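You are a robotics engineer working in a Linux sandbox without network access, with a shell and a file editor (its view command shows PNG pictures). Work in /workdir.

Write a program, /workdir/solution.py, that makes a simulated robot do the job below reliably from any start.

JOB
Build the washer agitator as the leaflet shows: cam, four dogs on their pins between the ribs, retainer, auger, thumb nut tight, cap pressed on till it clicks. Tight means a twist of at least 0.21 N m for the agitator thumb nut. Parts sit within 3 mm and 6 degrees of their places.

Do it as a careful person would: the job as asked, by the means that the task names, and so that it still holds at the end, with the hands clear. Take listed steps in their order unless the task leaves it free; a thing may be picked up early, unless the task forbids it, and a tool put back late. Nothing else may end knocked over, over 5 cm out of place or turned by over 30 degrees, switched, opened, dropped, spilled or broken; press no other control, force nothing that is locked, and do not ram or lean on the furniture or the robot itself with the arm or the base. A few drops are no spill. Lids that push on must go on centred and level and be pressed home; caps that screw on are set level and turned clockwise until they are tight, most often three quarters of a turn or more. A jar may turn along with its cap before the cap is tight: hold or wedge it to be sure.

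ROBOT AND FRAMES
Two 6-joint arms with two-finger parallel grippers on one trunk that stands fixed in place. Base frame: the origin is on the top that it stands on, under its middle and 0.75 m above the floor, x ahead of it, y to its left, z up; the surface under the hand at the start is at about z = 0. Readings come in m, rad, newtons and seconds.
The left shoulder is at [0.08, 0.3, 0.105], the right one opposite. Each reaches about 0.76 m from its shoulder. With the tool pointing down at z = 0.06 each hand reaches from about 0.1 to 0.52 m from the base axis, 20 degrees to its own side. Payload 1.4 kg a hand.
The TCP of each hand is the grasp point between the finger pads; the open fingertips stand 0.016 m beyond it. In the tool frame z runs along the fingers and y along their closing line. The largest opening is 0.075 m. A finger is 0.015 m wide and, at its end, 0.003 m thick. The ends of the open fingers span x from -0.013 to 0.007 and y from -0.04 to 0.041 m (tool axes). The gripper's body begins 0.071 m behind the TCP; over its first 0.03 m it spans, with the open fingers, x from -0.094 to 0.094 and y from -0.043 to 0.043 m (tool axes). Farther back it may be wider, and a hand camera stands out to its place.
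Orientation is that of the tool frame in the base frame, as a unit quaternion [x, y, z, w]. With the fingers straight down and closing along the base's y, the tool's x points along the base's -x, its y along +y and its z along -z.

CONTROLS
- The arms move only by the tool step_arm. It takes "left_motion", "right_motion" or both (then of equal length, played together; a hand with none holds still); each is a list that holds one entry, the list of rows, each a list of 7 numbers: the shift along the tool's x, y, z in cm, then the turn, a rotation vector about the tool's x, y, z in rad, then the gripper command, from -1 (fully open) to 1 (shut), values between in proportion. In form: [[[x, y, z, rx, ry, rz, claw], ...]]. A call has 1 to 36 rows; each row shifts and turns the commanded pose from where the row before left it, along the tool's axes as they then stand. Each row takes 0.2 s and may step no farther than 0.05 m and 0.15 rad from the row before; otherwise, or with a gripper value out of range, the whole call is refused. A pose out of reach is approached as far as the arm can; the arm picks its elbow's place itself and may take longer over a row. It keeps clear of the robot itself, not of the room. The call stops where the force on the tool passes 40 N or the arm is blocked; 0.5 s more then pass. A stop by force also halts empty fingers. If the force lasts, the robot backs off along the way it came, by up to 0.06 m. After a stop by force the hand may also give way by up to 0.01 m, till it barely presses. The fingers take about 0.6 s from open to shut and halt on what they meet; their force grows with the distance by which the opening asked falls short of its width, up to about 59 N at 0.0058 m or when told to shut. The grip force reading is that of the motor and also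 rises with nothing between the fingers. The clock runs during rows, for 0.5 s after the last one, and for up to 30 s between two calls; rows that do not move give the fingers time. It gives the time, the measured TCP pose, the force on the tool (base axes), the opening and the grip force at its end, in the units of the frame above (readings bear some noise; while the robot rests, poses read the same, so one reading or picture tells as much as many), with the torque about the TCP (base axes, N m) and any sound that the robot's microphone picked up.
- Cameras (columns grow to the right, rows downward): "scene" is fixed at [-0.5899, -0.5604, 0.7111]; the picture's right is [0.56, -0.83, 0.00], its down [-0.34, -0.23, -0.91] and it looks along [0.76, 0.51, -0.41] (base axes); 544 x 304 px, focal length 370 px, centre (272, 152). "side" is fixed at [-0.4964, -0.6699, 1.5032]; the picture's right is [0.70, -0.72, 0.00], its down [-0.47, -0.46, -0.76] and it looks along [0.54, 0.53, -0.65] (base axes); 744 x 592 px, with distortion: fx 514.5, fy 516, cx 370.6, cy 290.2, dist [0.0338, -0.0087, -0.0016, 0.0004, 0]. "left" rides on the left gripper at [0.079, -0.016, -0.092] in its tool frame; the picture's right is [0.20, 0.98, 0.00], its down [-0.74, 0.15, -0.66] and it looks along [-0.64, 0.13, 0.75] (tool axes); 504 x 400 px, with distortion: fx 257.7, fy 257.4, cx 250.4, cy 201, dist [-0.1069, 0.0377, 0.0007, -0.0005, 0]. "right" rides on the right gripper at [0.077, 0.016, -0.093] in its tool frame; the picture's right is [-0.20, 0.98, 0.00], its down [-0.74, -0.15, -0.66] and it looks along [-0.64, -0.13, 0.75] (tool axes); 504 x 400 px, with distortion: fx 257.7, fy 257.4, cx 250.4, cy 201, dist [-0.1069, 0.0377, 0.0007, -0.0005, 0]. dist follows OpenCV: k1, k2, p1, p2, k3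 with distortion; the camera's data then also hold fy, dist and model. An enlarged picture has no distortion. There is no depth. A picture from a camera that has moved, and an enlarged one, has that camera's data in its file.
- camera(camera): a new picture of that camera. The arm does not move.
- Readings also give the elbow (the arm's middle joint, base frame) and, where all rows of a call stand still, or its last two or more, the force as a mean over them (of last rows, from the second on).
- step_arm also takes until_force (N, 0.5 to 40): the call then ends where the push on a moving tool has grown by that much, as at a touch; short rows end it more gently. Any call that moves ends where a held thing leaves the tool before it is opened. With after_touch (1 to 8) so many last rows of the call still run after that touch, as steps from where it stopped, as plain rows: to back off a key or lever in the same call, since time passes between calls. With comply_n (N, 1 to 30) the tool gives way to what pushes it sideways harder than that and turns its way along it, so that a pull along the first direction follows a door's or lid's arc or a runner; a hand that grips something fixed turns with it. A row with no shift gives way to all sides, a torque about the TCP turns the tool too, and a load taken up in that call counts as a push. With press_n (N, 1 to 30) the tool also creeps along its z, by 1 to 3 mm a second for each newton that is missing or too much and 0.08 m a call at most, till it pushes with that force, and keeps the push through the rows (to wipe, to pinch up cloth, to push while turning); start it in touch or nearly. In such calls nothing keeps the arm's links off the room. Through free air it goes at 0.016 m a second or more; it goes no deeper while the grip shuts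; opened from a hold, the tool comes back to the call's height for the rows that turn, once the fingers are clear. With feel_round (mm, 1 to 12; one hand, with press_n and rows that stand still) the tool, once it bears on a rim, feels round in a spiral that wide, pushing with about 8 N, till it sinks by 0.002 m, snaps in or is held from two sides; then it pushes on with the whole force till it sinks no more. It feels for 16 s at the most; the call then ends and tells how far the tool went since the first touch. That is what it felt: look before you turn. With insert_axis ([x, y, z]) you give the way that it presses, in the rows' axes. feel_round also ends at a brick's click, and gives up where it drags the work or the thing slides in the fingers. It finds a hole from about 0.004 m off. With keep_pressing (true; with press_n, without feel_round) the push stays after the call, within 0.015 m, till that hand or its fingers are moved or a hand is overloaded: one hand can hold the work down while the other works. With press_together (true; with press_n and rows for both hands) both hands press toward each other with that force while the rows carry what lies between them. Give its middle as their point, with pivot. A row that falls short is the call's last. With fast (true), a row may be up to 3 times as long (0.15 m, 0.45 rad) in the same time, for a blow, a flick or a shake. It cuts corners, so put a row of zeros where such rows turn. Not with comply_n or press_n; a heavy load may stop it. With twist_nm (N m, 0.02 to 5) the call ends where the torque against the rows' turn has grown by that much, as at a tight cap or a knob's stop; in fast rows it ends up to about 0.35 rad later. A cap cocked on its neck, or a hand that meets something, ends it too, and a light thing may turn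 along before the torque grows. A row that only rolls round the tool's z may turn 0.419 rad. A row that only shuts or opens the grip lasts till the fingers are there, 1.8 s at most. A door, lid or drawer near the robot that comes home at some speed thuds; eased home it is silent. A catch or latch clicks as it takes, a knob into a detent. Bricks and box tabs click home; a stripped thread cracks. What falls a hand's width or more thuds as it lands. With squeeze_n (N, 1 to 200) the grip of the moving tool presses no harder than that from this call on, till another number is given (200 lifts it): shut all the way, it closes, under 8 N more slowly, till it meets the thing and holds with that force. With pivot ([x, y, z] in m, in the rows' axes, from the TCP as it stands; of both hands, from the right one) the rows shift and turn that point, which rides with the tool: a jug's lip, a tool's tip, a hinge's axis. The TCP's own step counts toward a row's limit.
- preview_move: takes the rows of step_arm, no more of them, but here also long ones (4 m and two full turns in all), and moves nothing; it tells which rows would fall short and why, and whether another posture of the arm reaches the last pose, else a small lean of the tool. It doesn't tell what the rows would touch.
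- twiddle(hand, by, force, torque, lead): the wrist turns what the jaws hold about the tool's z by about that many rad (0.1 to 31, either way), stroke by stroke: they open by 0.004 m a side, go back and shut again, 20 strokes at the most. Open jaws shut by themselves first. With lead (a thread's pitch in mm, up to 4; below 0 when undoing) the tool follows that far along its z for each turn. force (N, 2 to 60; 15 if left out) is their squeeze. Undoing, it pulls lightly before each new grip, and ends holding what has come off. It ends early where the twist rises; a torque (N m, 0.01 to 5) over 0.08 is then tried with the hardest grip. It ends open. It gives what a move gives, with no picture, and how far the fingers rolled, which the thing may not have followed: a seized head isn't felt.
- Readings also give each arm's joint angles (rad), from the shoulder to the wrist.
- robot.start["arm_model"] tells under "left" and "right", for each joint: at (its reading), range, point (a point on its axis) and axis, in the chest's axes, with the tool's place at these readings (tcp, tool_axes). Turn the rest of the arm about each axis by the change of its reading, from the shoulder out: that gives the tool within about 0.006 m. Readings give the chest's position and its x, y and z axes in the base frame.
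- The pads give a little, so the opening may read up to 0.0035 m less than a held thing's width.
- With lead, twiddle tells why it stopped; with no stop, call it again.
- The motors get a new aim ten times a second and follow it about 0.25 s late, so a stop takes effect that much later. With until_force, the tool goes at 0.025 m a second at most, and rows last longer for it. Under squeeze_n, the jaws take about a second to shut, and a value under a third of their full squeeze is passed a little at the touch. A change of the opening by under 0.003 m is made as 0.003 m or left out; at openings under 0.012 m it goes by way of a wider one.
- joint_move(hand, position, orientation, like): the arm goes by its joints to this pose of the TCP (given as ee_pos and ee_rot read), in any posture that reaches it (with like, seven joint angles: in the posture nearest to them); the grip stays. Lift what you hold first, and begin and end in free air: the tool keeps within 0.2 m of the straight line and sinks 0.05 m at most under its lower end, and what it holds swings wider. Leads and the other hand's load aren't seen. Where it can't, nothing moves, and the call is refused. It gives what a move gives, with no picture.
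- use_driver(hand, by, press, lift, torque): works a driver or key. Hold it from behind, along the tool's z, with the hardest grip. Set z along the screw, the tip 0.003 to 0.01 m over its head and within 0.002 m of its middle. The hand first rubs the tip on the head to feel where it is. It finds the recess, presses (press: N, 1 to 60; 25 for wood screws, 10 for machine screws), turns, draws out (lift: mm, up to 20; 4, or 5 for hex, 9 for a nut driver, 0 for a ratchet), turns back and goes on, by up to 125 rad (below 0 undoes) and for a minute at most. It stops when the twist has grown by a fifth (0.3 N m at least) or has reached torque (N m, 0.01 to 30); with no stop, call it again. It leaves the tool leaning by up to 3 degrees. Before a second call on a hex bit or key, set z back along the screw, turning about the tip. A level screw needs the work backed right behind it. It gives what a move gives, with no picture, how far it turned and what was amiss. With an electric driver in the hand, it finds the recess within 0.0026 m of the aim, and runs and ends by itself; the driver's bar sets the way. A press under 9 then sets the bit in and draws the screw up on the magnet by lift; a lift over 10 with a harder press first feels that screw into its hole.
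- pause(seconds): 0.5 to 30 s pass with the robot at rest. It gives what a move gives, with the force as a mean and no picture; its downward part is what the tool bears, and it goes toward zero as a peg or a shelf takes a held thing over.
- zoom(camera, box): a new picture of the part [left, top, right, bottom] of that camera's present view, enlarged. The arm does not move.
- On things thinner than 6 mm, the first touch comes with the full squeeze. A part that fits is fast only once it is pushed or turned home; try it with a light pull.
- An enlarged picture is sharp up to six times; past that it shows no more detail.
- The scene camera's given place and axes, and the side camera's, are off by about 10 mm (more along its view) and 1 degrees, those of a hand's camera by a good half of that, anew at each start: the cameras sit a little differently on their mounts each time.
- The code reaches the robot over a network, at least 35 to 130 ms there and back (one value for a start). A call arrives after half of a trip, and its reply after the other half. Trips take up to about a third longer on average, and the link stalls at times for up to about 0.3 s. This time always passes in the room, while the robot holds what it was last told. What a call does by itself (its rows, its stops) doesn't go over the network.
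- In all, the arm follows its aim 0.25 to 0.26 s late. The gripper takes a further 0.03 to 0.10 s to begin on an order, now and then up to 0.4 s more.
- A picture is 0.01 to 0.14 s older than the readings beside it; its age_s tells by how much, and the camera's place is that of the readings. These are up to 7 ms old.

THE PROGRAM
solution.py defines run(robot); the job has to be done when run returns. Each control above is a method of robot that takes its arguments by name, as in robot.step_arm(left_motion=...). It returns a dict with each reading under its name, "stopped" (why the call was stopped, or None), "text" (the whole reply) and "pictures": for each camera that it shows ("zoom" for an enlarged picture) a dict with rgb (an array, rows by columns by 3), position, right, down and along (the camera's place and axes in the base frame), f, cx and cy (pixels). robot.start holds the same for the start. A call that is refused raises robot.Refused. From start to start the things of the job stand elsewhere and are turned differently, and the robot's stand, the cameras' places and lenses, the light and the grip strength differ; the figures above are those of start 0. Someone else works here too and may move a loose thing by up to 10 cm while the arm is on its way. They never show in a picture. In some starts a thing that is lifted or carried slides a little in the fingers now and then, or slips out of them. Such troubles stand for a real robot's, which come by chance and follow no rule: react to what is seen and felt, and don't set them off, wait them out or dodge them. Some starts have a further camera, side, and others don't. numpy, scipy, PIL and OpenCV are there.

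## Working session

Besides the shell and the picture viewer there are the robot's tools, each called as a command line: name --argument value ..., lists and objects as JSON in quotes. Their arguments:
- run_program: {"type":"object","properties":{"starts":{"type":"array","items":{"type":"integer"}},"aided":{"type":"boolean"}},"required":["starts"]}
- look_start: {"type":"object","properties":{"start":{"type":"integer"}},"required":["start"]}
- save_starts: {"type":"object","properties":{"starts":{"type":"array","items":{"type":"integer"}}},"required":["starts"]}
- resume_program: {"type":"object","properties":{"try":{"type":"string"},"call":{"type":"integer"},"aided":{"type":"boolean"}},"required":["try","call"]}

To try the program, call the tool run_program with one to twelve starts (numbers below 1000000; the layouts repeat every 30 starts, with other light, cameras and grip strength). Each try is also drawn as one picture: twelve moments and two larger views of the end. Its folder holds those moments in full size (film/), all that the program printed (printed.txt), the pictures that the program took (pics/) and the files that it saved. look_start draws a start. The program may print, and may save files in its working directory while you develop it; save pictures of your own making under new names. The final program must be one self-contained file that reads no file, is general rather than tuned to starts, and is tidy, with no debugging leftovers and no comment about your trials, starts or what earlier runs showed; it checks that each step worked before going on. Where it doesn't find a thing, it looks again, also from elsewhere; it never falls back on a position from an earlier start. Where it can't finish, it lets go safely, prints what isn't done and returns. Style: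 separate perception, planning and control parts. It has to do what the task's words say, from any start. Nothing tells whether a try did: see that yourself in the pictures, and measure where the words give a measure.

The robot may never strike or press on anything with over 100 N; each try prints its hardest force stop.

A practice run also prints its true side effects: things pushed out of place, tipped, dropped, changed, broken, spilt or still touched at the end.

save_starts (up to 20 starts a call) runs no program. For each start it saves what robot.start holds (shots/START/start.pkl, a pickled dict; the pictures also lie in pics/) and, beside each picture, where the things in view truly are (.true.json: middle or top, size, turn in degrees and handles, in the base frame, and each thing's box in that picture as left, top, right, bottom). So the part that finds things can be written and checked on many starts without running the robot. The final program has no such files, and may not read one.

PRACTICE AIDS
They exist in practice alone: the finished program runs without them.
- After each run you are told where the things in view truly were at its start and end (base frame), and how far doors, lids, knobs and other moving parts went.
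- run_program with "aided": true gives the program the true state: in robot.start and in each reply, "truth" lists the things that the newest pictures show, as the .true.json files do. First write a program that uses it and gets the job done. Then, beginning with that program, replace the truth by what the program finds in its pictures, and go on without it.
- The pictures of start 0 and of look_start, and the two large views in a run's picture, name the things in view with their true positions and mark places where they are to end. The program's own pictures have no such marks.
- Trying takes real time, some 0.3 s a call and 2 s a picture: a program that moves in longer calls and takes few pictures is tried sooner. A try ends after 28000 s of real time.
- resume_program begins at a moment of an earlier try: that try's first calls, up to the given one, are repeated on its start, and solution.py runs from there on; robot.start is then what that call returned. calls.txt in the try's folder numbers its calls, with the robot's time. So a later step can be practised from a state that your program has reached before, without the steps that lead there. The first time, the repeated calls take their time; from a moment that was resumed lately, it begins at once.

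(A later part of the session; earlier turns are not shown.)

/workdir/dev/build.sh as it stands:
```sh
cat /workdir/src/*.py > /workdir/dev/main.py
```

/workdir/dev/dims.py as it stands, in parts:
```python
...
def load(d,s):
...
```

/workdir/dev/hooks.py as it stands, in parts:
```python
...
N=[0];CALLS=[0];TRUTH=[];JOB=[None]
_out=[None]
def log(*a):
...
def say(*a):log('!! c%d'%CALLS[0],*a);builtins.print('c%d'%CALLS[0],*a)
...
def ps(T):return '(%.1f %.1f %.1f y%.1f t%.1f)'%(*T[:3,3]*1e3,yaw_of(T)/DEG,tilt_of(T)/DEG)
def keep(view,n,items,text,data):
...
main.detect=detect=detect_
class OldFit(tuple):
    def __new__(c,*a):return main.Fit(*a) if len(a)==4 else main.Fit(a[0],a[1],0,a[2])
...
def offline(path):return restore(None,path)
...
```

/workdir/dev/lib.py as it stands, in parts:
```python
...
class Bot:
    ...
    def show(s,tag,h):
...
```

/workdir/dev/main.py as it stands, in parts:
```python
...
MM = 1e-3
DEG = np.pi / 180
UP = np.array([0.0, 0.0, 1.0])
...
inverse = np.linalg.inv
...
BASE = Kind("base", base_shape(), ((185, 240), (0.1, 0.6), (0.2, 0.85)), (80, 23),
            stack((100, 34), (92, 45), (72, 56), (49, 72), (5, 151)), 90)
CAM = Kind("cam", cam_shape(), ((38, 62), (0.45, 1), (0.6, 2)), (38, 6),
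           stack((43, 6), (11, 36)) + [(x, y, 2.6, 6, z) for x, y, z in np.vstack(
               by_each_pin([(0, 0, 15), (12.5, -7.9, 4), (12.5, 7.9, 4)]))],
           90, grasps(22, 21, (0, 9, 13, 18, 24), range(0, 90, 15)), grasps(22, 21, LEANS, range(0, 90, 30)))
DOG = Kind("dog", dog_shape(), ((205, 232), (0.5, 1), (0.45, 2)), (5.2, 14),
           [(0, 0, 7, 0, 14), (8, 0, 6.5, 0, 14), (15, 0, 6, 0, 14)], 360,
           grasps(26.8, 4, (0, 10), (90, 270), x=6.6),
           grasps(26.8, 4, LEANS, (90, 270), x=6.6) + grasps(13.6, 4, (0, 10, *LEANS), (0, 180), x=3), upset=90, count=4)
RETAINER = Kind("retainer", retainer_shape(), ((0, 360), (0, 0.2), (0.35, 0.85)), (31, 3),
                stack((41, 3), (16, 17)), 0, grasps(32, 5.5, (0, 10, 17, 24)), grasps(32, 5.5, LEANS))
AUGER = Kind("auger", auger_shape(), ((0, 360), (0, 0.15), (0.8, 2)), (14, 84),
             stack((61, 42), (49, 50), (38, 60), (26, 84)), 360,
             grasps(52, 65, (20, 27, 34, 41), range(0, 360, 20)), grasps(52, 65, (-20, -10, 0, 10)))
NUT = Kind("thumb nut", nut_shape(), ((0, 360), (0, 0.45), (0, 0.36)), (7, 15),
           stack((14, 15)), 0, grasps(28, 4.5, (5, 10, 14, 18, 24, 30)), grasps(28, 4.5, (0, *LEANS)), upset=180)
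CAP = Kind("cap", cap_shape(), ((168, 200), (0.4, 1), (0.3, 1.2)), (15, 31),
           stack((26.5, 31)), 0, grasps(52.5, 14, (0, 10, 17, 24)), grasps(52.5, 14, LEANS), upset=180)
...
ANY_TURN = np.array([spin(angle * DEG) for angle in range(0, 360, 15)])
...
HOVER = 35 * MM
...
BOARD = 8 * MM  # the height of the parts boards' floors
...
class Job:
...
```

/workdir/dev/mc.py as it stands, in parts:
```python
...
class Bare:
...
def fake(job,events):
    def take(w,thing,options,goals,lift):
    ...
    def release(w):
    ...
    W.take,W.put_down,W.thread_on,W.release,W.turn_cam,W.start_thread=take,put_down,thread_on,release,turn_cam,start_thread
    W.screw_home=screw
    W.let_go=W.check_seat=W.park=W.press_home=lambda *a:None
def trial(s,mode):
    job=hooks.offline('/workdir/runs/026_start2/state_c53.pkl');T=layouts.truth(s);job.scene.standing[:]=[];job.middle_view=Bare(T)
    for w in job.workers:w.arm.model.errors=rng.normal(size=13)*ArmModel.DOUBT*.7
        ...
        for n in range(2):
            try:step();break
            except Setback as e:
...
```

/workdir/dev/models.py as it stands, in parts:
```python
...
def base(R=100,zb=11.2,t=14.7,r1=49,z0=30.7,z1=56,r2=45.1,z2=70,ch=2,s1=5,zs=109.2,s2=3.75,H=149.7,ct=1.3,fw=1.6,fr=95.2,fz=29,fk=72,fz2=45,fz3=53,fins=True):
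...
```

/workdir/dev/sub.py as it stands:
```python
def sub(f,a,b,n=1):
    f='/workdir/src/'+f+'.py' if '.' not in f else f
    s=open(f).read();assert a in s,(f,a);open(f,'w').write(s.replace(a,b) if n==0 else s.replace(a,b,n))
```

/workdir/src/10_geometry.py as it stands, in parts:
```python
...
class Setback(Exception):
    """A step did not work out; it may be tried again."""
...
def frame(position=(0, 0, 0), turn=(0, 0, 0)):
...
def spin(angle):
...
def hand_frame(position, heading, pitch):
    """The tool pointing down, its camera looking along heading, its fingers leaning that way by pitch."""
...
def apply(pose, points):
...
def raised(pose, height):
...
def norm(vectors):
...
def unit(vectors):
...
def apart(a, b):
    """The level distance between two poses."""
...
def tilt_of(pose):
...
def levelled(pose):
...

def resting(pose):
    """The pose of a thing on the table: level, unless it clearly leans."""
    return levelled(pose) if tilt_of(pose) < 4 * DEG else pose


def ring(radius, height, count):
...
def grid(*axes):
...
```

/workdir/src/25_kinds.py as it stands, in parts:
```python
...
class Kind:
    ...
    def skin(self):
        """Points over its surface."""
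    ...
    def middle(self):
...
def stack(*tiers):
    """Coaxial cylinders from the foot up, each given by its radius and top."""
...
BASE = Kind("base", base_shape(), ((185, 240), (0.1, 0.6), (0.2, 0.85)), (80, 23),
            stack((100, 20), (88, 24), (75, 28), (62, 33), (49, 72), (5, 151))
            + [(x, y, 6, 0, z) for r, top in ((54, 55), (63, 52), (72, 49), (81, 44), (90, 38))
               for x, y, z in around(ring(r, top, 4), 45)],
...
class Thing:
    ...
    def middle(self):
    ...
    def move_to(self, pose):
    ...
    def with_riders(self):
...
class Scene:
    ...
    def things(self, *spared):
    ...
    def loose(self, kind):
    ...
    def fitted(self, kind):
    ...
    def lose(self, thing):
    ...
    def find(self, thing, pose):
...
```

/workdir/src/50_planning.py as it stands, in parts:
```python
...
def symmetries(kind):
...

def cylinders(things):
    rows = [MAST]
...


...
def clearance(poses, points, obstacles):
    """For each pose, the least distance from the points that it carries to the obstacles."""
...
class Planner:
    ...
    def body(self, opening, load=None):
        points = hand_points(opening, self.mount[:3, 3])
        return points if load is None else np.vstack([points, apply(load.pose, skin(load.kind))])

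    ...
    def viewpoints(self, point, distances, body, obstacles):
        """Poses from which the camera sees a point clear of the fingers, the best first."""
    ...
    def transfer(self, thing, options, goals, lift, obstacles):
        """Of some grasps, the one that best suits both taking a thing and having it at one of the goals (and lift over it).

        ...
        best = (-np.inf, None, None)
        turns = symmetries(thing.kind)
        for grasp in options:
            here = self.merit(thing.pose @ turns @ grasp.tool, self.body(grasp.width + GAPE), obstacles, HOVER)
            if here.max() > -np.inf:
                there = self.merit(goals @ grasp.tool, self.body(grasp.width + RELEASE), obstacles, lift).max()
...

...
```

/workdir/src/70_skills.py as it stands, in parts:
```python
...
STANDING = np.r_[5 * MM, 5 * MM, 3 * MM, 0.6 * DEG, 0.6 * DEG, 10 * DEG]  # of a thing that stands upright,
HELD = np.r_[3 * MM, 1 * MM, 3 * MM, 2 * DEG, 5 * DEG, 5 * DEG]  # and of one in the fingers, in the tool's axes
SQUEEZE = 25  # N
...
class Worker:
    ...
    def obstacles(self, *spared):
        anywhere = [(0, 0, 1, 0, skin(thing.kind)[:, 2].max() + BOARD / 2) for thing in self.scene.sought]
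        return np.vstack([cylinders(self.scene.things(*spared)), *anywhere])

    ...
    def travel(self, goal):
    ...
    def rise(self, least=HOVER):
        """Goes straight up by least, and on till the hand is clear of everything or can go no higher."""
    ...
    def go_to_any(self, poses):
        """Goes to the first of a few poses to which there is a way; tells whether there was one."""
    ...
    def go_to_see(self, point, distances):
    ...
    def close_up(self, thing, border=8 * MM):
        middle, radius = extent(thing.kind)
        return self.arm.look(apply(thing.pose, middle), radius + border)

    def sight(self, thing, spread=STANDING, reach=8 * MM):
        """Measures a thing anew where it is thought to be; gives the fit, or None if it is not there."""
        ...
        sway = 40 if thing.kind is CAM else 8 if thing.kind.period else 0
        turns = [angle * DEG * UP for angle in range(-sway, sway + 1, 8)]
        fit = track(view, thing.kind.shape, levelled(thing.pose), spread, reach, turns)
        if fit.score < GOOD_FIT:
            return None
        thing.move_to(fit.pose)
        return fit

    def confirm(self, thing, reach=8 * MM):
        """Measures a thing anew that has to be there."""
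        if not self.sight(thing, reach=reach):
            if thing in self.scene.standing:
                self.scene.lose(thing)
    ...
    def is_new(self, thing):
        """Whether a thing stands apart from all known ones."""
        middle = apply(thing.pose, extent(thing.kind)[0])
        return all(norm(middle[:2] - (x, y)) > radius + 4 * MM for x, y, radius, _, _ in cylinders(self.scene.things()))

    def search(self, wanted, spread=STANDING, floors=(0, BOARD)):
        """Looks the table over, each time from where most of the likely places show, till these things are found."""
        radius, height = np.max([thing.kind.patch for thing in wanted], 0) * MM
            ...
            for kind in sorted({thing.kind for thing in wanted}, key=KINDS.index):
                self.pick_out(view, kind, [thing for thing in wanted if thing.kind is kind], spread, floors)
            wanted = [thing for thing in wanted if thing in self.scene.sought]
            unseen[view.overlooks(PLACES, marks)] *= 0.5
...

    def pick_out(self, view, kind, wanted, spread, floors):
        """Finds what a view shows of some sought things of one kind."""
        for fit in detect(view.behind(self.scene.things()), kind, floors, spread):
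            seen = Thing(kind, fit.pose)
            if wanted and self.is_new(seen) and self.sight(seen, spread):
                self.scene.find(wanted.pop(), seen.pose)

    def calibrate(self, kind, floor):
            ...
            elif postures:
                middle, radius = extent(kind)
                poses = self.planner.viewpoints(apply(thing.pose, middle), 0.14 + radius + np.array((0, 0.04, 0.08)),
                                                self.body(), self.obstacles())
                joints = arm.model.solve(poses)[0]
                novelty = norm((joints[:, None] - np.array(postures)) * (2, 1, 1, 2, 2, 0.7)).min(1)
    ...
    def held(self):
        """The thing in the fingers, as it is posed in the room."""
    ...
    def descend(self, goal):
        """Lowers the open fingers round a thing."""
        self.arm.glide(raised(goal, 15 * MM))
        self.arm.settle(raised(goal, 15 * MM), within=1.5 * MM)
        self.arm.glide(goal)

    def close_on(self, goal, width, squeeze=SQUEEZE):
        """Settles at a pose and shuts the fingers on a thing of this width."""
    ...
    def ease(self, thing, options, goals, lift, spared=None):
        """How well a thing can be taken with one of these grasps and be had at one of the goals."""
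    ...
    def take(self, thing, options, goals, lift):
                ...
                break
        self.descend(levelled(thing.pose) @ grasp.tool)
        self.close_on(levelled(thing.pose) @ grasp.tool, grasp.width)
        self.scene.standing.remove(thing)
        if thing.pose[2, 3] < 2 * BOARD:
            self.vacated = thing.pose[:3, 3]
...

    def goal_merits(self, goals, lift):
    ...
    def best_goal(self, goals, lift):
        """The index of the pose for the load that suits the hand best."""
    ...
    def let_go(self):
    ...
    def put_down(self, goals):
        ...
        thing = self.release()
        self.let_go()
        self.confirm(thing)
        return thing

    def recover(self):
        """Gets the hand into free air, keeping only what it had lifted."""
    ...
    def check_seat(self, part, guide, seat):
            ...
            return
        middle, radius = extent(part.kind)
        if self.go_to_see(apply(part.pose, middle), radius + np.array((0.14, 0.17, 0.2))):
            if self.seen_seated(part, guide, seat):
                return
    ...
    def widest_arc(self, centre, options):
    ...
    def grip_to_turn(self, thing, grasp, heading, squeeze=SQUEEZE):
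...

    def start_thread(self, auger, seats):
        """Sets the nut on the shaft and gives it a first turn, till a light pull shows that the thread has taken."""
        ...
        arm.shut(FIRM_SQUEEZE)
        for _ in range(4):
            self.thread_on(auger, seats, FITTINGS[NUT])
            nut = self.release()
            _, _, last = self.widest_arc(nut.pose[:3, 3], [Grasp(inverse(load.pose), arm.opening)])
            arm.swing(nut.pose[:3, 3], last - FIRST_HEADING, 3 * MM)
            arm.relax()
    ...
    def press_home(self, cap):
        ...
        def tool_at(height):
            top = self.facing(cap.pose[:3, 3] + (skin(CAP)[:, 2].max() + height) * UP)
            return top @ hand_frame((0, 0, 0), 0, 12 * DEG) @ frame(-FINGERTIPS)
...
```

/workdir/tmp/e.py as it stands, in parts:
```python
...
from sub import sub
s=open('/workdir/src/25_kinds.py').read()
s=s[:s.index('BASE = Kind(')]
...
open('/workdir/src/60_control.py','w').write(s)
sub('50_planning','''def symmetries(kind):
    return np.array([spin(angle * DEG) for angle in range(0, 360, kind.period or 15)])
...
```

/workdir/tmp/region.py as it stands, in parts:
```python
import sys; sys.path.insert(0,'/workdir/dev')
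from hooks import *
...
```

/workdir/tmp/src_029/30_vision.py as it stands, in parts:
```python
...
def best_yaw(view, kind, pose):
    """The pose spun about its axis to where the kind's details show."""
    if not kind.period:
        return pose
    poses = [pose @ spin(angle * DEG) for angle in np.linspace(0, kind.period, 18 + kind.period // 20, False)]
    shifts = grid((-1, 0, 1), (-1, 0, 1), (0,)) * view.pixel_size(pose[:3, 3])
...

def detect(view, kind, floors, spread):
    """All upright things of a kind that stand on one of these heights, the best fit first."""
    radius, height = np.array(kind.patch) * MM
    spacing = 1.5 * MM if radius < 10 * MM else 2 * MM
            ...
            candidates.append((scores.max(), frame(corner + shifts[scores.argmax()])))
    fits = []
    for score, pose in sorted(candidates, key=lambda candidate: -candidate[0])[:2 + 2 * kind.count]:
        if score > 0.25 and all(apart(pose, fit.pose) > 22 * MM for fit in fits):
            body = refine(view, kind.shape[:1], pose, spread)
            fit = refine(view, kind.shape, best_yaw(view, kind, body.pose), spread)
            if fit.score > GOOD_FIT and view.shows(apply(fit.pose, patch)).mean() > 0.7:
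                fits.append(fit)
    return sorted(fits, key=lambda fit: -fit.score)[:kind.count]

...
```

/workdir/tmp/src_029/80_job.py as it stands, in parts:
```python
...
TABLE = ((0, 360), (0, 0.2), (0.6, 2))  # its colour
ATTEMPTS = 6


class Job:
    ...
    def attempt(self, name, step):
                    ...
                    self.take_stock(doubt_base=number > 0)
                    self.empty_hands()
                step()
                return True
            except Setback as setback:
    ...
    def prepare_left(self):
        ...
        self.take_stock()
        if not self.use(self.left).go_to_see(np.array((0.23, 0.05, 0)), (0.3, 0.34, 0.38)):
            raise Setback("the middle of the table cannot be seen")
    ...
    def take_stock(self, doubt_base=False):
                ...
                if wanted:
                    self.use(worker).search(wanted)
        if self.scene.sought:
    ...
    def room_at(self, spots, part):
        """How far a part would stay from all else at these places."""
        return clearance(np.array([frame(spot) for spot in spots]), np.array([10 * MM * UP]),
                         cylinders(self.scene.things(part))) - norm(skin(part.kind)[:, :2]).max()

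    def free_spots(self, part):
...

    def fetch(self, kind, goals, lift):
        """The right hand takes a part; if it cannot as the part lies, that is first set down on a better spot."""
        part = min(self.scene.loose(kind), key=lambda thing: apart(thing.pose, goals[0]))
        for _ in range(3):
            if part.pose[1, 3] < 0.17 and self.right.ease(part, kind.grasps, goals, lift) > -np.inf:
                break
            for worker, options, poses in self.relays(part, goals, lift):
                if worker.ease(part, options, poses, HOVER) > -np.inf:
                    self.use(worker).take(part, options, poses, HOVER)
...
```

```bash
cd /workdir; python3 - <<'EOF'
import sys; sys.path.insert(0,'/workdir/dev')
from sub import sub
sub('10_geometry','''def resting(pose):
    """The pose of a thing on the table: level, unless it clearly leans."""
    return levelled(pose) if tilt_of(pose) < 4 * DEG else pose
''','''def leans(pose):
    return tilt_of(pose) > 4 * DEG


def resting(pose):
    """The measured pose of a thing on the table, levelled unless it clearly leans."""
    return pose if leans(pose) else levelled(pose)
''')
sub('25_kinds','stack((100, 20), (88, 24), (75, 28), (62, 33),','stack((100, 21), (88, 25), (75, 29), (62, 33),')
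sub('25_kinds','(81, 44), (90, 38))','(81, 45), (90, 39))')
sub('30_vision','''    middle, radius = extent(kind)
    turns =''','''    middle, radius = kind.middle, kind.radius
    turns =''')
sub('30_vision','''    """The pose spun about its axis to where the kind's details show."""
    if not kind.period:
        return pose
''','''    """The pose spun about its axis to where the kind's details show, or, if it has none, till its y is level."""
    if not kind.period:
        return pose @ spin(np.arctan2(pose[2, 1], pose[2, 0]))
''')
sub('30_vision','''def detect(view, kind, floors, spread):
    """All upright things of a kind that stand on one of these heights, the best fit first."""
    radius, height''','''def likely_places(view, kind, floors, least):
    """Upright poses, on these heights and well apart, where a kind's colour and some edges show; the best first."""
    radius, height''')
sub('30_vision','''    fits = []
    for score, pose in sorted(candidates, key=lambda candidate: -candidate[0])[:2 + 2 * kind.count]:
        if score > 0.25 and all(apart(pose, fit.pose) > 22 * MM for fit in fits):
            body = refine(view, kind.shape[:1], pose, spread)
            fit = refine(view, kind.shape, best_yaw(view, kind, body.pose), spread)
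            if fit.score > GOOD_FIT and view.shows(apply(fit.pose, patch)).mean() > 0.7:
                fits.append(fit)
''','''    return [pose for score, pose in sorted(candidates, key=lambda candidate: -candidate[0]) if score > least]


def detect(view, kind, floors, spread):
    """All upright things of a kind that stand on one of these heights, the best fit first."""
    fits = []
    for pose in likely_places(view, kind, floors, 0.25)[:2 + 2 * kind.count]:
        if all(apart(pose, fit.pose) > 22 * MM for fit in fits):
            body = refine(view, kind.shape[:1], pose, spread)
            fit = refine(view, kind.shape, best_yaw(view, kind, body.pose), spread)
            if fit.score > GOOD_FIT and view.shows(apply(fit.pose, ring(*np.array(kind.patch) * MM, 8))).mean() > 0.7:
                fits.append(fit)
''')
sub('30_vision','on these heights and well apart, where','on these heights, where')
sub('50_planning','skin(load.kind)','load.kind.skin')
sub('50_planning','''def cylinders(things):''','''def rests(kind, tilt):
    """Poses, on the ground at the origin, in which a part is tilted by so much the way that the fingers can tip it."""
    if not tilt:
        return ANY_TURN
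    turns = [frame(turn=side * tilt * kind.tipping_grasps[0].tool[:3, 1]) for side in (-1, 1)]
    return np.vstack([ANY_TURN @ raised(turn, -apply(turn, kind.skin)[:, 2].min()) for turn in turns])


def cylinders(things):''')
sub('50_planning','''        turns = symmetries(thing.kind)
        for grasp in options:
            here = self.merit(thing.pose @ turns @ grasp.tool, self.body(grasp.width + GAPE), obstacles, HOVER)
            if here''','''        pose, turns = resting(thing.pose), symmetries(thing.kind)
        ground = apply(pose, thing.kind.skin)[:, 2].min()
        for grasp in options:
            tools, body = pose @ turns @ grasp.tool, self.body(grasp.width + GAPE)
            here = self.merit(tools, body, obstacles, HOVER) - np.abs(tools[:, 2, 1])
            here[apply(tools, body)[..., 2].min(1) < ground + 0.5 * MM] = -np.inf
            if here''')
sub('70_skills','skin(thing.kind)[:, 2].max()','thing.kind.height')
sub('70_skills','''HELD = np.r_[3 * MM, 1 * MM, 3 * MM, 2 * DEG, 5 * DEG, 5 * DEG]  # and of''','''LEANING = np.r_[[5 * MM] * 3, [4 * DEG] * 3]  # of one that does not,
HELD = np.r_[3 * MM, 1 * MM, 3 * MM, 2 * DEG, 5 * DEG, 5 * DEG]  # and of''')
sub('70_skills','''        middle, radius = extent(thing.kind)
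        return self.arm.look(apply(thing.pose, middle), radius + border)
''','''        return self.arm.look(thing.middle, thing.kind.radius + border)
''')
sub('70_skills','''        turns = [angle * DEG * UP for angle in range(-sway, sway + 1, 8)]
        fit = track(view, thing.kind.shape, levelled(thing.pose), spread, reach, turns)
        if fit.score < GOOD_FIT:
            return None
        thing.move_to(fit.pose)
        return fit

    def confirm(self, thing, reach=8 * MM):
        """Measures a thing anew that has to be there."""
        if not self.sight(thing, reach=reach):
''','''        turns = [angle * DEG * thing.pose[:3, 2] for angle in range(-sway, sway + 1, 8)]
        fit = track(view, thing.kind.shape, resting(thing.pose), LEANING if leans(thing.pose) else spread, reach, turns)
        if fit.score < GOOD_FIT:
            return None
        thing.move_to(fit.pose)
        return fit

    def sight_anyhow(self, thing):
        """Measures a thing anew that may lie any way up; gives the fit, or None if it is not there."""
        view = self.close_up(thing, 8 * MM + 0.4 * thing.kind.radius).behind(self.scene.things(thing))
        fit = fit_anyhow(view, thing.kind, thing.middle)
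        if fit.score < GOOD_FIT:
            return None
        thing.move_to(fit.pose)
        return fit

    def confirm(self, thing, reach=8 * MM, anyhow=False):
        """Measures a thing anew that has to be there."""
        if not (self.sight_anyhow(thing) if anyhow else self.sight(thing, reach=reach)):
''')
sub('70_skills','''        middle = apply(thing.pose, extent(thing.kind)[0])
        return all(norm(middle[:2] - (x, y)) > radius + 4 * MM for x, y, radius, _, _ in cylinders(self.scene.things()))

    def search(self, wanted, spread=STANDING, floors=(0, BOARD)):
''','''        return all(norm(thing.middle[:2] - (x, y)) > radius + 4 * MM for x, y, radius, _, _ in cylinders(self.scene.things()))

    def search(self, wanted, spread=STANDING, floors=(0, BOARD), anyhow=False):
''')
sub('70_skills','''                self.pick_out(view, kind, [thing for thing in wanted if thing.kind is kind], spread, floors)
''','''                found = self.find_fallen(view, kind) if anyhow and kind.upset else self.find_upright(view, kind, spread, floors)
                for thing, seen in zip([thing for thing in wanted if thing.kind is kind], found):
                    self.scene.find(thing, seen.pose)
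''')
sub('70_skills','''    def pick_out(self, view, kind, wanted, spread, floors):
        """Finds what a view shows of some sought things of one kind."""
        for fit in detect(view.behind(self.scene.things()), kind, floors, spread):
            seen = Thing(kind, fit.pose)
            if wanted and self.is_new(seen) and self.sight(seen, spread):
                self.scene.find(wanted.pop(), seen.pose)
''','''    def find_upright(self, view, kind, spread, floors):
        """Yields the upright things of a kind that a view shows, but for known ones."""
        for fit in detect(view.behind(self.scene.things()), kind, floors, spread):
            seen = Thing(kind, fit.pose)
            if self.is_new(seen) and self.sight(seen, spread):
                yield seen

    def find_fallen(self, view, kind):
        """Yields the likeliest thing of a kind that a view shows, but for known ones, however and on whatever it lies."""
        def in_line(thing, others):
            eye = view.camera[:3, 3]
            return any(norm(np.cross(other.middle - eye, unit(thing.middle - eye))) < kind.radius for other in others)

        known, tried, found = [thing for thing in self.scene.things() if thing.kind is kind], [], []
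        for pose in likely_places(view, kind, (0, BOARD, 3 * BOARD), 0.1):
            seen = Thing(kind, pose)
            if len(tried) < 3 and not in_line(seen, known + tried):
                tried.append(Thing(kind, pose))
                fit = self.sight_anyhow(seen)
                if fit and not in_line(seen, known):
                    found.append((fit.score, seen))
        if found:
            yield max(found, key=lambda find: find[0])[1]
''')
sub('70_skills','''                middle, radius = extent(kind)
                poses = self.planner.viewpoints(apply(thing.pose, middle), 0.14 + radius + np.array((0, 0.04, 0.08)),
                                                self.body(), self.obstacles())
''','''                poses = self.planner.viewpoints(thing.middle, kind.radius + np.array((0.14, 0.18, 0.22)),
                                                self.body(), self.obstacles())
''')
sub('70_skills','''        self.arm.glide(raised(goal, 15 * MM))
        self.arm.settle(raised(goal, 15 * MM), within=1.5 * MM)
''','''        over = frame(15 * MM * unit(UP - goal[2, 1] * goal[:3, 1])) @ goal
        self.arm.glide(over)
        self.arm.settle(over, within=1.5 * MM)
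''')
sub('70_skills','''        self.descend(levelled(thing.pose) @ grasp.tool)
        self.close_on(levelled(thing.pose) @ grasp.tool, grasp.width)
''','''        self.descend(resting(thing.pose) @ grasp.tool)
        self.close_on(resting(thing.pose) @ grasp.tool, grasp.width)
''')
sub('70_skills','''        self.let_go()
        self.confirm(thing)
        return thing
''','''        self.let_go()
        self.confirm(thing, anyhow=leans(goal))
        return thing
''')
sub('70_skills','''        middle, radius = extent(part.kind)
        if self.go_to_see(apply(part.pose, middle), radius + np.array((0.14, 0.17, 0.2))):
''','''        if self.go_to_see(part.middle, part.kind.radius + np.array((0.14, 0.17, 0.2))):
''')
sub('70_skills','(skin(CAP)[:, 2].max() + height)','(CAP.height + height)')
sub('70_skills','''    def start_thread(self''','''    def shift_base(self, base, step):
        """Lifts the base by its shaft and sets it down a step away."""
        arm = self.arm
        self.grip_to_turn(base, self.widest_arc(base.pose[:3, 3], BASE.grasps)[0], 0, FIRM_SQUEEZE)
        goal = frame(step) @ arm.tool
        arm.glide(raised(arm.tool, 20 * MM))
        arm.glide(raised(goal, 20 * MM))
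        arm.lower(goal, np.zeros(3))
        base.move_to(frame(step) @ base.pose)
        self.let_go()
        self.confirm(base, reach=20 * MM)

    def start_thread(self''')
sub('80_job','norm(skin(part.kind)[:, :2]).max()','norm(part.kind.skin[:, :2]).max()')
sub('80_job','self.use(worker).search(wanted)','self.use(worker).search(wanted, anyhow=bool(self.middle_view))')
sub('80_job','''    def fetch(self, kind, goals, lift):''','''    def rightings(self, part):
        """Ways to set a part that has fallen over down so tilted that it rocks onto its foot, or at least its side."""
        for tilt in REST_TILTS[REST_TILTS < tilt_of(part.pose) - 45 * DEG] if part.kind.tipping_grasps else ():
            for spot in self.free_spots(part):
                yield from ((worker, part.kind.tipping_grasps, frame(spot) @ rests(part.kind, tilt)) for worker in self.workers)

    def fetch(self, kind, goals, lift):''')
sub('80_job','''        for _ in range(3):
            if part.pose[1, 3] < 0.17 and self.right.ease(part, kind.grasps, goals, lift) > -np.inf:
                break
            for worker, options, poses in self.relays(part, goals, lift):
''','''        for _ in range(4):
            if part.pose[1, 3] < 0.17 and self.right.ease(part, kind.grasps, goals, lift) > -np.inf:
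                break
            for worker, options, poses in itertools.chain(self.rightings(part), self.relays(part, goals, lift)):
''')
sub('80_job','''ATTEMPTS = 6
''','''ATTEMPTS = 8
REST_TILTS = np.array((0, 20, 30, 90, 102, 112, 180)) * DEG  # from which a part that is let go comes to lie on a face
''')
EOF
sed -n '/def empty_hands/,/# ---- the steps/p' src/80_job.py
```

```text
    def empty_hands(self):
        """Sets down what a hand still holds, where it came from or else on a free spot."""
        for worker in [worker for worker in self.workers if worker.arm.load]:
            for spot in [worker.vacated, *self.free_spots(worker.arm.load)]:
                poses = frame(spot) @ ANY_TURN
                if self.room_at([spot], worker.arm.load)[0] > -5 * MM and worker.goal_merits(poses, HOVER).max() > -np.inf:
                    self.use(worker).put_down(poses)
                    break
            else:
                raise Setback(f"there is no place for the {worker.arm.load.kind.name}")

    # ---- the steps
```

```bash
cd /workdir; python3 - <<'EOF'
import sys; sys.path.insert(0,'/workdir/dev')
from sub import sub
sub('80_job','''            for spot in [worker.vacated, *self.free_spots(worker.arm.load)]:
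                poses = frame(spot) @ ANY_TURN
                if self.room_at([spot], worker.arm.load)[0] > -5 * MM and worker.goal_merits(poses, HOVER).max() > -np.inf:
                    self.use(worker).put_down(poses)
                    break
            else:
                raise Setback(f"there is no place for the {worker.arm.load.kind.name}")
''','''            load = worker.arm.load
            spots = np.array([worker.vacated, *self.free_spots(load)])
            for tilt, spot in itertools.product(REST_TILTS, spots[self.room_at(spots, load) > -5 * MM]):
                poses = frame(spot) @ rests(load.kind, tilt)
                if worker.goal_merits(poses, HOVER).max() > -np.inf:
                    self.use(worker).put_down(poses)
                    break
            else:
                raise Setback(f"there is no place for the {load.kind.name}")

    def place_base(self):
        """Moves the base a little if it stands too near the right shoulder, or too far back, to be built on."""
        def slack(spots):
            return np.minimum(norm(spots[..., :2] - self.right.arm.model.points[1, :2]) - 0.2, 0.385 - spots[..., 0])

        base, = self.scene.loose(BASE)
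        place = base.pose[:3, 3]
        if slack(place) < 0 and not self.scene.fitted(AUGER):
            spots = place + grid(*[np.arange(-0.12, 0.12, 0.005)] * 2, (0,))
            room = np.minimum(self.room_at(spots, base), self.room_at((spots + place) / 2, base))
            spots = spots[(slack(spots) > 0.02) & (room > 0)]
            if len(spots):
                spot = min(spots, key=lambda spot: 2 * norm(spot - place) + norm(spot - MIDDLE))
                self.use(self.right).shift_base(base, spot - place)
''')
sub('80_job','''        return clearance(np.array([frame(spot) for spot in spots]), np.array([10 * MM * UP]),
                         cylinders(self.scene.things(part))) - norm(part.kind.skin[:, :2]).max()
''','''        others = cylinders(self.scene.things(*part.with_riders()))
        gaps = norm(spots[:, None, :2] - others[:, :2]) - others[:, 2]
        return gaps.min(1) - norm(part.kind.skin[:, :2]).max()
''')
sub('80_job','''                    self.empty_hands()
                step()''','''                    self.empty_hands()
                    self.place_base()
                step()''')
sub('80_job','''ATTEMPTS = 8
''','''MIDDLE = np.array((0.23, 0.05, 0))  # of the table, between the arms
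ATTEMPTS = 8
''')
sub('80_job','go_to_see(np.array((0.23, 0.05, 0)), ','go_to_see(MIDDLE, ')
sub('50_planning','''    if not tilt:
        return ANY_TURN''','''    if not (tilt and kind.tipping_grasps):
        return ANY_TURN''')
sub('70_skills','if thing.pose[2, 3] < 2 * BOARD:','if thing.pose[2, 3] < 2 * BOARD and not leans(thing.pose):')
sub('dev/hooks.py','''class OldFit''','''_anyhow=main.fit_anyhow
def anyhow_(view,kind,place):
    t=time.process_time();f=_anyhow(view,kind,place);t=time.process_time()-t
    keep(view,kind.name,[(kind.shape,f.pose,(255,0,0))],'any %s %.2f'%(kind.name,f.score),(place,(),{},f))
    log('  #%d c%d anyhow %s %.2f'%(N[0],CALLS[0],kind.name,f.score),ps(f.pose),'mid',apply(f.pose,kind.middle)*1e3,'from',place*1e3,'%.1fs'%t);return f
main.fit_anyhow=anyhow_
def skin(k):return k.skin
def extent(k):return k.middle,k.radius
class OldFit''')
EOF
sh dev/build.sh
cat > tmp/tip.py <<'EOF'
import sys; sys.path.insert(0,'/workdir/dev')
from hooks import *
import hooks
hooks._out[0]=open('/dev/null','w')
j=offline(f'runs/029_start20/'+sorted([f for f in os.listdir('runs/029_start20') if f.startswith('state_c')],key=lambda f:int(f[7:-4]))[3])
rng=np.random.default_rng(0)
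j.scene.standing[:]=j.scene.loose(BASE)
for k,T in ((DOG,90),(NUT,90),(CAP,90),(NUT,180),(CAP,180)):
    print(k.name,T)
    for i in range(8):
        while 1:
            p=np.array((rng.uniform(.15,.38),rng.uniform(-.5,.3),0));th=Thing(k,frame(p)@rests(k,T*DEG)[rng.integers(48)])
            if j.room_at(p[None],th)[0]>.02:break
        j.scene.standing.append(th);t=time.time();res=None
        for w,o,P in j.rightings(th):
            m,g,turn=w.planner.transfer(th,o,P,HOVER,w.obstacles(th))
            if g is not None:res=(w.arm.hand,'goal tilt %.0f'%(tilt_of(P[0])/DEG),'pitch %.0f'%(180-tilt_of(g.tool)/DEG),'m %.1f'%m);break
        print('  ',ps(th.pose),res,'%.0fs'%(time.time()-t),flush=True);j.scene.standing.remove(th)
EOF
timeout 550 python3 tmp/tip.py
```

```text
dog 90
   (153.8 150.6 6.7 y15.0 t90.0) ('left', 'goal tilt 30', 'pitch 68', 'm 2.7') 5s
   (359.9 -14.7 6.7 y-30.0 t90.0) ('left', 'goal tilt 30', 'pitch 52', 'm -0.7') 6s
   (275.0 248.1 6.7 y165.0 t90.0) None 6s
   (337.6 -497.8 6.7 y-90.0 t90.0) None 7s
   (157.7 83.7 6.7 y-105.0 t90.0) ('left', 'goal tilt 30', 'pitch 68', 'm 2.8') 6s
   (190.4 190.5 6.7 y15.0 t90.0) ('left', 'goal tilt 30', 'pitch 68', 'm 2.1') 5s
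   (156.5 -400.6 6.7 y-0.0 t90.0) None 6s
   (298.9 -7.7 6.7 y120.0 t90.0) ('left', 'goal tilt 30', 'pitch 68', 'm 2.1') 6s
thumb nut 90
   (238.2 297.8 14.0 y-150.0 t90.0) ('right', 'goal tilt 30', 'pitch 52', 'm 2.8') 6s
   (307.7 20.4 14.0 y-15.0 t90.0) ('left', 'goal tilt 30', 'pitch 68', 'm -2.8') 6s
   (354.8 -318.3 14.0 y150.0 t90.0) None 9s
   (169.3 166.1 14.0 y75.0 t90.0) None 8s
   (331.0 -308.5 14.0 y-150.0 t90.0) None 9s
   (203.0 -458.4 14.0 y-150.0 t90.0) ('right', 'goal tilt 30', 'pitch 52', 'm 2.0') 6s
   (243.0 -341.2 14.0 y-45.0 t90.0) ('right', 'goal tilt 30', 'pitch 68', 'm 2.9') 7s
   (304.6 -340.4 14.0 y180.0 t90.0) None 8s
cap 90
   (234.0 -415.6 26.5 y-45.0 t90.0) ('right', 'goal tilt 30', 'pitch 68', 'm 2.5') 6s
   (294.7 241.7 26.3 y-75.0 t90.0) ('left', 'goal tilt 20', 'pitch 45', 'm 1.8') 3s
   (247.8 -3.8 26.3 y-120.0 t90.0) ('left', 'goal tilt 20', 'pitch 52', 'm 3.0') 4s
   (318.9 68.9 26.5 y-60.0 t90.0) ('right', 'goal tilt 20', 'pitch 52', 'm 2.5') 4s
   (176.4 83.2 26.5 y-60.0 t90.0) ('right', 'goal tilt 20', 'pitch 52', 'm 2.8') 4s
   (363.3 274.3 26.5 y-105.0 t90.0) ('left', 'goal tilt 20', 'pitch 54', 'm 2.9') 4s
   (348.6 285.0 26.3 y0.0 t90.0) ('right', 'goal tilt 20', 'pitch 45', 'm 2.6') 3s
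   (370.2 -381.0 26.5 y0.0 t90.0) None 8s
thumb nut 180
   (354.7 157.9 15.0 y150.0 t180.0) ('left', 'goal tilt 112', 'pitch 142', 'm 3.1') 16s
   (260.4 -314.1 15.0 y90.0 t180.0) None 16s
   (362.4 -287.1 15.0 y30.0 t180.0) None 18s
   (159.3 85.6 15.0 y120.0 t180.0) None 19s
   (291.3 -477.3 15.0 y120.0 t180.0) None 17s
   (153.7 106.4 15.0 y-30.0 t180.0) None 18s
   (267.9 243.3 15.0 y-0.0 t180.0) None 17s
   (343.5 -446.6 15.0 y-135.0 t180.0) None 17s
cap 180
   (205.6 210.5 31.0 y-30.0 t180.0) ('left', 'goal tilt 102', 'pitch 150', 'm 3.1') 13s
   (245.0 154.5 31.0 y45.0 t180.0) ('left', 'goal tilt 102', 'pitch 150', 'm 3.1') 13s
   (359.3 -465.5 31.0 y-120.0 t180.0) ('right', 'goal tilt 112', 'pitch 150', 'm 3.3') 16s
   (245.5 163.8 31.0 y45.0 t180.0) ('left', 'goal tilt 102', 'pitch 150', 'm 3.1') 13s
   (311.6 255.0 31.0 y15.0 t180.0) ('left', 'goal tilt 102', 'pitch 150', 'm 2.9') 12s
   (348.9 -452.4 31.0 y-90.0 t180.0) ('right', 'goal tilt 112', 'pitch 150', 'm 3.3') 16s
   (374.6 120.6 31.0 y165.0 t180.0) ('left', 'goal tilt 102', 'pitch 150', 'm 3.0') 14s
   (229.2 295.9 31.0 y-15.0 t180.0) ('left', 'goal tilt 102', 'pitch 150', 'm 2.3') 12s
```

```bash
cd /workdir; python3 - <<'EOF'
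import sys; sys.path.insert(0,'/workdir/dev')
from sub import sub
sub('50_planning','.min(1) > 0.025','.min(1) > 19 * MM')
sub('25_kinds','''    def move_to(self, pose):''','''    @property
    def ground(self):
        """The point under its middle at the height of its lowest point."""
        return np.r_[self.middle[:2], apply(resting(self.pose), self.kind.skin)[:, 2].min()]

    def move_to(self, pose):''')
sub('50_planning','''        ground = apply(pose, thing.kind.skin)[:, 2].min()
''','')
sub('50_planning','< ground + 0.5 * MM]','< thing.ground[2] + 0.5 * MM]')
sub('80_job','''        for tilt in REST_TILTS[REST_TILTS < tilt_of(part.pose) - 45 * DEG] if part.kind.tipping_grasps else ():
            for spot in self.free_spots(part):
                yield from ((worker, part.kind.tipping_grasps, frame(spot) @ rests(part.kind, tilt)) for worker in self.workers)
''','''        tilts = REST_TILTS[REST_TILTS < tilt_of(part.pose) - 45 * DEG] if part.kind.tipping_grasps else ()
        for tilt, worker in itertools.product(tilts, self.workers):
            for spot in self.free_spots(part) + [part.ground] * int(part.ground[2] < 1.5 * BOARD):
                yield worker, part.kind.tipping_grasps, frame(spot) @ rests(part.kind, tilt)
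''')
EOF
sh dev/build.sh; timeout 570 python3 tmp/tip.py
```

```text
dog 90
   (153.8 150.6 6.7 y15.0 t90.0) ('left', 'goal tilt 20', 'pitch 60', 'm 2.9') 3s
   (359.9 -14.7 6.7 y-30.0 t90.0) ('left', 'goal tilt 20', 'pitch 52', 'm -0.7') 3s
   (275.0 248.1 6.7 y165.0 t90.0) ('right', 'goal tilt 20', 'pitch 52', 'm 3.1') 4s
   (337.6 -497.8 6.7 y-90.0 t90.0) None 7s
   (157.7 83.7 6.7 y-105.0 t90.0) ('left', 'goal tilt 20', 'pitch 60', 'm 2.9') 4s
   (190.4 190.5 6.7 y15.0 t90.0) ('left', 'goal tilt 20', 'pitch 60', 'm 2.8') 3s
   (156.5 -400.6 6.7 y-0.0 t90.0) None 7s
   (298.9 -7.7 6.7 y120.0 t90.0) ('left', 'goal tilt 30', 'pitch 60', 'm 2.9') 7s
thumb nut 90
   (238.2 297.8 14.0 y-150.0 t90.0) ('right', 'goal tilt 20', 'pitch 52', 'm 2.7') 5s
   (307.7 20.4 14.0 y-15.0 t90.0) ('left', 'goal tilt 30', 'pitch 68', 'm -2.8') 7s
   (354.8 -318.3 14.0 y150.0 t90.0) None 10s
   (169.3 166.1 14.0 y75.0 t90.0) None 9s
   (331.0 -308.5 14.0 y-150.0 t90.0) None 10s
   (203.0 -458.4 14.0 y-150.0 t90.0) ('right', 'goal tilt 20', 'pitch 52', 'm 1.9') 5s
   (243.0 -341.2 14.0 y-45.0 t90.0) ('right', 'goal tilt 20', 'pitch 60', 'm 2.3') 5s
   (304.6 -340.4 14.0 y180.0 t90.0) None 9s
cap 90
   (234.0 -415.6 26.5 y-45.0 t90.0) ('right', 'goal tilt 30', 'pitch 68', 'm 2.5') 8s
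   (294.7 241.7 26.3 y-75.0 t90.0) ('left', 'goal tilt 20', 'pitch 45', 'm 1.8') 4s
   (247.8 -3.8 26.3 y-120.0 t90.0) ('left', 'goal tilt 20', 'pitch 52', 'm 3.0') 4s
   (318.9 68.9 26.5 y-60.0 t90.0) ('right', 'goal tilt 20', 'pitch 52', 'm 2.5') 6s
   (176.4 83.2 26.5 y-60.0 t90.0) ('right', 'goal tilt 20', 'pitch 52', 'm 2.8') 6s
   (363.3 274.3 26.5 y-105.0 t90.0) ('left', 'goal tilt 20', 'pitch 54', 'm 2.9') 4s
   (348.6 285.0 26.3 y0.0 t90.0) ('right', 'goal tilt 20', 'pitch 45', 'm 2.6') 5s
   (370.2 -381.0 26.5 y0.0 t90.0) None 9s
thumb nut 180
   (354.7 157.9 15.0 y150.0 t180.0) ('left', 'goal tilt 112', 'pitch 156', 'm 3.3') 20s
   (260.4 -314.1 15.0 y90.0 t180.0) ('right', 'goal tilt 112', 'pitch 150', 'm 3.3') 18s
   (362.4 -287.1 15.0 y30.0 t180.0) ('right', 'goal tilt 112', 'pitch 150', 'm 2.5') 20s
   (159.3 85.6 15.0 y120.0 t180.0) ('left', 'goal tilt 112', 'pitch 156', 'm 3.4') 19s
   (291.3 -477.3 15.0 y120.0 t180.0) ('right', 'goal tilt 112', 'pitch 150', 'm 3.2') 18s
   (153.7 106.4 15.0 y-30.0 t180.0) ('left', 'goal tilt 112', 'pitch 156', 'm 3.4') 19s
   (267.9 243.3 15.0 y-0.0 t180.0) ('left', 'goal tilt 112', 'pitch 156', 'm 3.4') 17s
   (343.5 -446.6 15.0 y-135.0 t180.0) ('right', 'goal tilt 112', 'pitch 150', 'm 3.2') 19s
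cap 180
   (205.6 210.5 31.0 y-30.0 t180.0) ('left', 'goal tilt 102', 'pitch 150', 'm 3.1') 15s
   (245.0 154.5 31.0 y45.0 t180.0) ('left', 'goal tilt 102', 'pitch 150', 'm 3.1') 15s
   (359.3 -465.5 31.0 y-120.0 t180.0) ('right', 'goal tilt 102', 'pitch 142', 'm 2.9') 15s
   (245.5 163.8 31.0 y45.0 t180.0) ('left', 'goal tilt 102', 'pitch 150', 'm 3.1') 15s
   (311.6 255.0 31.0 y15.0 t180.0) ('left', 'goal tilt 102', 'pitch 150', 'm 2.9') 13s
   (348.9 -452.4 31.0 y-90.0 t180.0) ('right', 'goal tilt 102', 'pitch 142', 'm 2.9') 15s
   (374.6 120.6 31.0 y165.0 t180.0) ('left', 'goal tilt 102', 'pitch 142', 'm 3.1') 15s
   (229.2 295.9 31.0 y-15.0 t180.0) ('left', 'goal tilt 102', 'pitch 150', 'm 2.3') 13s
```

```bash
cd /workdir; python3 - <<'EOF'
import sys; sys.path.insert(0,'/workdir/dev')
from sub import sub
sub('25_kinds','(-68, -60, -52, -45, 54, 60, 68, 75)','(-90, -68, -60, -52, -45, 54, 60, 68, 75, 90)')
sub('80_job','''        """Ways to set a part that has fallen over down so tilted that it rocks onto its foot, or at least its side."""
        tilts = REST_TILTS[REST_TILTS < tilt_of(part.pose) - 45 * DEG] if part.kind.tipping_grasps else ()
        for tilt, worker in itertools.product(tilts, self.workers):
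''','''        """Ways to set down a part that has fallen over: so tilted that it rocks onto its foot, else onto its side."""
        fallen = part.kind.tipping_grasps and tilt_of(part.pose) > 45 * DEG
        for tilt, worker in itertools.product(REST_TILTS[:-1] if fallen else (), self.workers):
''')
EOF
sh dev/build.sh
cat > dev/exp_drop2.py <<'EOF'
"""practice only: drops parts on purpose, then does the job"""
import hooks
from hooks import *
def landed(job,w,kind,at):
    w.arm.open(.075);th=w.release();job.scene.lose(th);w.arm.open(.075);w.rise(.03)
    if w.go_to_see(at,(.22,.26,.3)):w.arm.look()
    ts=[t for t in TRUTH if t['name'].endswith(kind.name)]
    if ts:t=min(ts,key=lambda t:norm(np.array(t['centre'][:2])-at[:2]));say('LANDED',kind.name,t['centre'],t.get('tilt'))
    job.take_stock()
def topple(job,w,thing,tilt,rng):
    job.use(w);kind=thing.kind
    opts=[g for g in list(kind.grasps)+list(kind.spare_grasps) if kind is not DOG or g.width>.02]
    opts=[g for g in opts if w.ease(thing,[g],thing.pose@ANY_TURN,HOVER)>2]
    g=max(opts,key=lambda g:norm(g.tool[:2,2]))
    w.take(thing,[g],thing.pose@ANY_TURN,HOVER)
    spots=grid(np.arange(.15,.34,.02),w.side*np.arange(-.05,.5,.02),(0,))
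    spots=spots[job.room_at(spots,w.arm.load)>.025]
    spots=spots[rng.permutation(len(spots))[:40]]
    load=w.arm.load;c=[]
    for p in spots:
        for h in(-90,-45,0,45,90):
            for pitch in(-30,-15,20,35,50,70,90,110):
                for z in(.045,.07,.1,.14):
                    c.append(hand_frame(p+(z+kind.radius*.7)*UP,w.arm.model.azimuth(p)+h*DEG,pitch*DEG))
    c=np.array(c);t=np.arccos((c@load.pose)[:,2,2])/DEG;c,t=c[abs(t-tilt)<45],t[abs(t-tilt)<45]
    m=np.concatenate([w.planner.merit(x,w.body(),w.obstacles(),least=.015,overreach=0) for x in np.array_split(c,1+len(c)//300)])
    m=np.where(m>-np.inf,0.3*m-abs(t-tilt)/25-c[:,2,3]/.06,-np.inf)
    w.go_to_any(c[np.argsort(-m)])
    log('DROP',kind.name,ps(w.held().pose));landed(job,w,kind,w.held().pose[:3,3]*(1,1,0))
def drop_at(job,w,thing,p):
    goals=frame(p)@ANY_TURN
    if w is job.right:job.fetch(thing.kind,goals,.005)
    else:job.use(w).take(thing,thing.kind.grasps,goals,.005)
    w.travel(goals[w.best_goal(goals,.005)]@inverse(w.arm.load.pose));log('DROP',thing.kind.name,ps(w.held().pose));landed(job,w,thing.kind,p*(1,1,0))
def scenario(job,n,rng):
    L,R=job.left,job.right;one=lambda k:job.scene.loose(k)[0];b=one(BASE).pose[:3,3]
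    at=lambda r,a,z:b+np.array((r*np.cos(a*DEG),r*np.sin(a*DEG),z))
    return [
     [lambda:topple(job,R,one(CAP),90,rng),lambda:topple(job,L,one(DOG),90,rng)],
     [lambda:topple(job,R,one(CAP),150,rng),lambda:drop_at(job,L,one(CAM),one(RETAINER).pose[:3,3]+(0,.045,.05))],
     [lambda:topple(job,R,one(NUT),90,rng),lambda:drop_at(job,R,one(CAM),at(.085,rng.uniform(60,120),.11))],
     [lambda:drop_at(job,R,one(CAP),at(.07,rng.uniform(-120,-60),.13)),lambda:topple(job,L,one(DOG),110,rng)],
     [lambda:drop_at(job,R,one(AUGER),at(.125,rng.uniform(-120,-60),.09)),lambda:drop_at(job,R,one(DOG),at(.07,rng.uniform(60,120),.09))],
     [lambda:drop_at(job,R,one(RETAINER),at(.09,rng.uniform(60,120),.11)),lambda:job.use(R).shift_base(one(BASE),np.array((.02,.02,0)))],
    ][n]
def run(robot):
    job=Job(robot)
    for name,step in job.steps[:2]:
        if not job.attempt(name,step):return
    del job.steps[:2]
    s=int(os.getcwd().split('start')[-1]);rng=np.random.default_rng(s)
    for act in scenario(job,s%6,rng):
        try:act()
        except (Setback,ValueError) as e:
            say('failed',repr(e))
            try:job.busy.recover();job.take_stock();job.empty_hands()
            except Setback:pass
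    job.run()
EOF
printf "import sys; sys.path.insert(0,'/workdir/dev')\nfrom exp_drop2 import *\n" > solution.py; python3 -c "import solution" && echo ok; (timeout 400 python3 dev/mc.py base 1 0 1 2 3 4 5) 2>&1 | tail
```

```text
ok
  File "/workdir/dev/mc.py", line 71, in <module>
    t=time.time();ev=trial(s,sys.argv[1]);print(s,'%.0fs'%(time.time()-t),'turns',ev.count('turn'),[e for e in ev if e!='turn'],flush=True)
                     ~~~~~^^^^^^^^^^^^^^^
  File "/workdir/dev/mc.py", line 59, in trial
    if mode=='base':b,=job.scene.loose(BASE);place(job,b);job.middle_view.base=b.pose[:2,3];ev.append('base '+hooks.ps(b.pose))
                                             ~~~~~^^^^^^^
  File "/workdir/dev/mc.py", line 18, in place
    R=norm(skin(thing.kind)[:,:2]).max()
           ^^^^
NameError: name 'skin' is not defined. Did you mean: 'spin'?
```

```bash
cd /workdir; python3 - <<'EOF'
import sys; sys.path.insert(0,'/workdir/dev')
from sub import sub
sub('dev/mc.py','skin(thing.kind)','thing.kind.skin')
sub('dev/mc.py','''    W.screw_home=screw
''','''    W.screw_home=screw
    def shift(w,base,step):base.move_to(frame(step)@base.pose);events.append('shift %s'%(step*1e3))
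    W.shift_base=shift
''')
sub('dev/mc.py','try:step();break','try:job.place_base();step();break')
EOF
(timeout 560 python3 dev/mc.py base 1 $(seq 0 14) > tmp/mc_a.txt 2>&1 &) ; timeout 560 python3 dev/mc.py base 2 $(seq 15 29) > tmp/mc_b.txt 2>&1; sleep 15; cat tmp/mc_a.txt tmp/mc_b.txt | cut -c1-220
```

```text
0 13s turns 2 ['base (295.0 -135.0 0.0 y86.4 t0.0)']
1 30s turns 1 ['base (241.7 -23.8 0.0 y115.6 t0.0)', 'spare l cam w22 p20', 'spare l dog w27 p20', 'spare l dog w27 p20', 'spare l dog w27 p20', 'spare l dog w27 p20']
2 33s turns 2 ['base (175.9 -18.3 0.0 y98.9 t0.0)', 'spare l cam w22 p20', 'spare l retainer w32 p20', 'spare r thumb nut w28 p10']
3 12s turns 2 ['base (296.5 -128.9 0.0 y-168.9 t0.0)']
4 18s turns 1 ['base (188.6 -62.5 0.0 y79.3 t0.0)', 'spare l cam w22 p20']
5 30s turns 1 ['base (182.8 -78.3 0.0 y168.2 t0.0)']
6 14s turns 2 ['base (150.2 -43.0 0.0 y-66.4 t0.0)']
7 25s turns 1 ['base (209.1 -66.2 0.0 y-80.0 t0.0)']
8 22s turns 2 ['base (189.5 -131.1 0.0 y98.6 t0.0)', 'shift [10. 20.  0.]', 'spare l cam w22 p20']
9 16s turns 1 ['base (268.6 -142.6 0.0 y90.2 t0.0)']
10 13s turns 3 ['base (280.9 -65.4 0.0 y115.8 t0.0)']
11 14s turns 2 ['base (285.8 -151.5 0.0 y-162.2 t0.0)']
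15 13s turns 2 ['base (220.6 -133.8 0.0 y-112.0 t0.0)']
16 21s turns 3 ['base (355.5 -157.5 0.0 y-99.3 t0.0)', 'spare l cam w22 p20']
17 14s turns 1 ['base (244.5 -126.4 0.0 y-55.0 t0.0)', 'spare l retainer w32 p10']
18 39s turns 2 ['base (183.8 7.9 0.0 y-119.5 t0.0)', 'spare l cam w22 p28', 'spare l dog w27 p40']
19 12s turns 2 ['base (246.6 -187.6 0.0 y178.6 t0.0)', 'shift [10. 25.  0.]']
20 12s turns 3 ['base (349.1 -163.0 0.0 y97.8 t0.0)']
21 14s turns 3 ['base (356.2 -53.8 0.0 y-103.2 t0.0)', 'spare l retainer w32 p10']
22 13s turns 1 ['base (208.4 -177.9 0.0 y-111.0 t0.0)', 'shift [20. 45.  0.]']
23 12s turns 4 ['base (327.3 -107.6 0.0 y139.3 t0.0)']
24 12s turns 2 ['base (291.2 -119.5 0.0 y-159.7 t0.0)']
25 13s turns 1 ['base (203.9 -16.3 0.0 y85.5 t0.0)']
26 12s turns 1 ['base (256.6 -92.7 0.0 y-98.2 t0.0)']
27 12s turns 2 ['base (300.9 -136.9 0.0 y-93.7 t0.0)']
28 13s turns 2 ['base (193.7 -154.0 0.0 y62.2 t0.0)', 'shift [10. 40.  0.]']
29 13s turns 3 ['base (328.2 -88.3 0.0 y-166.1 t0.0)']
```

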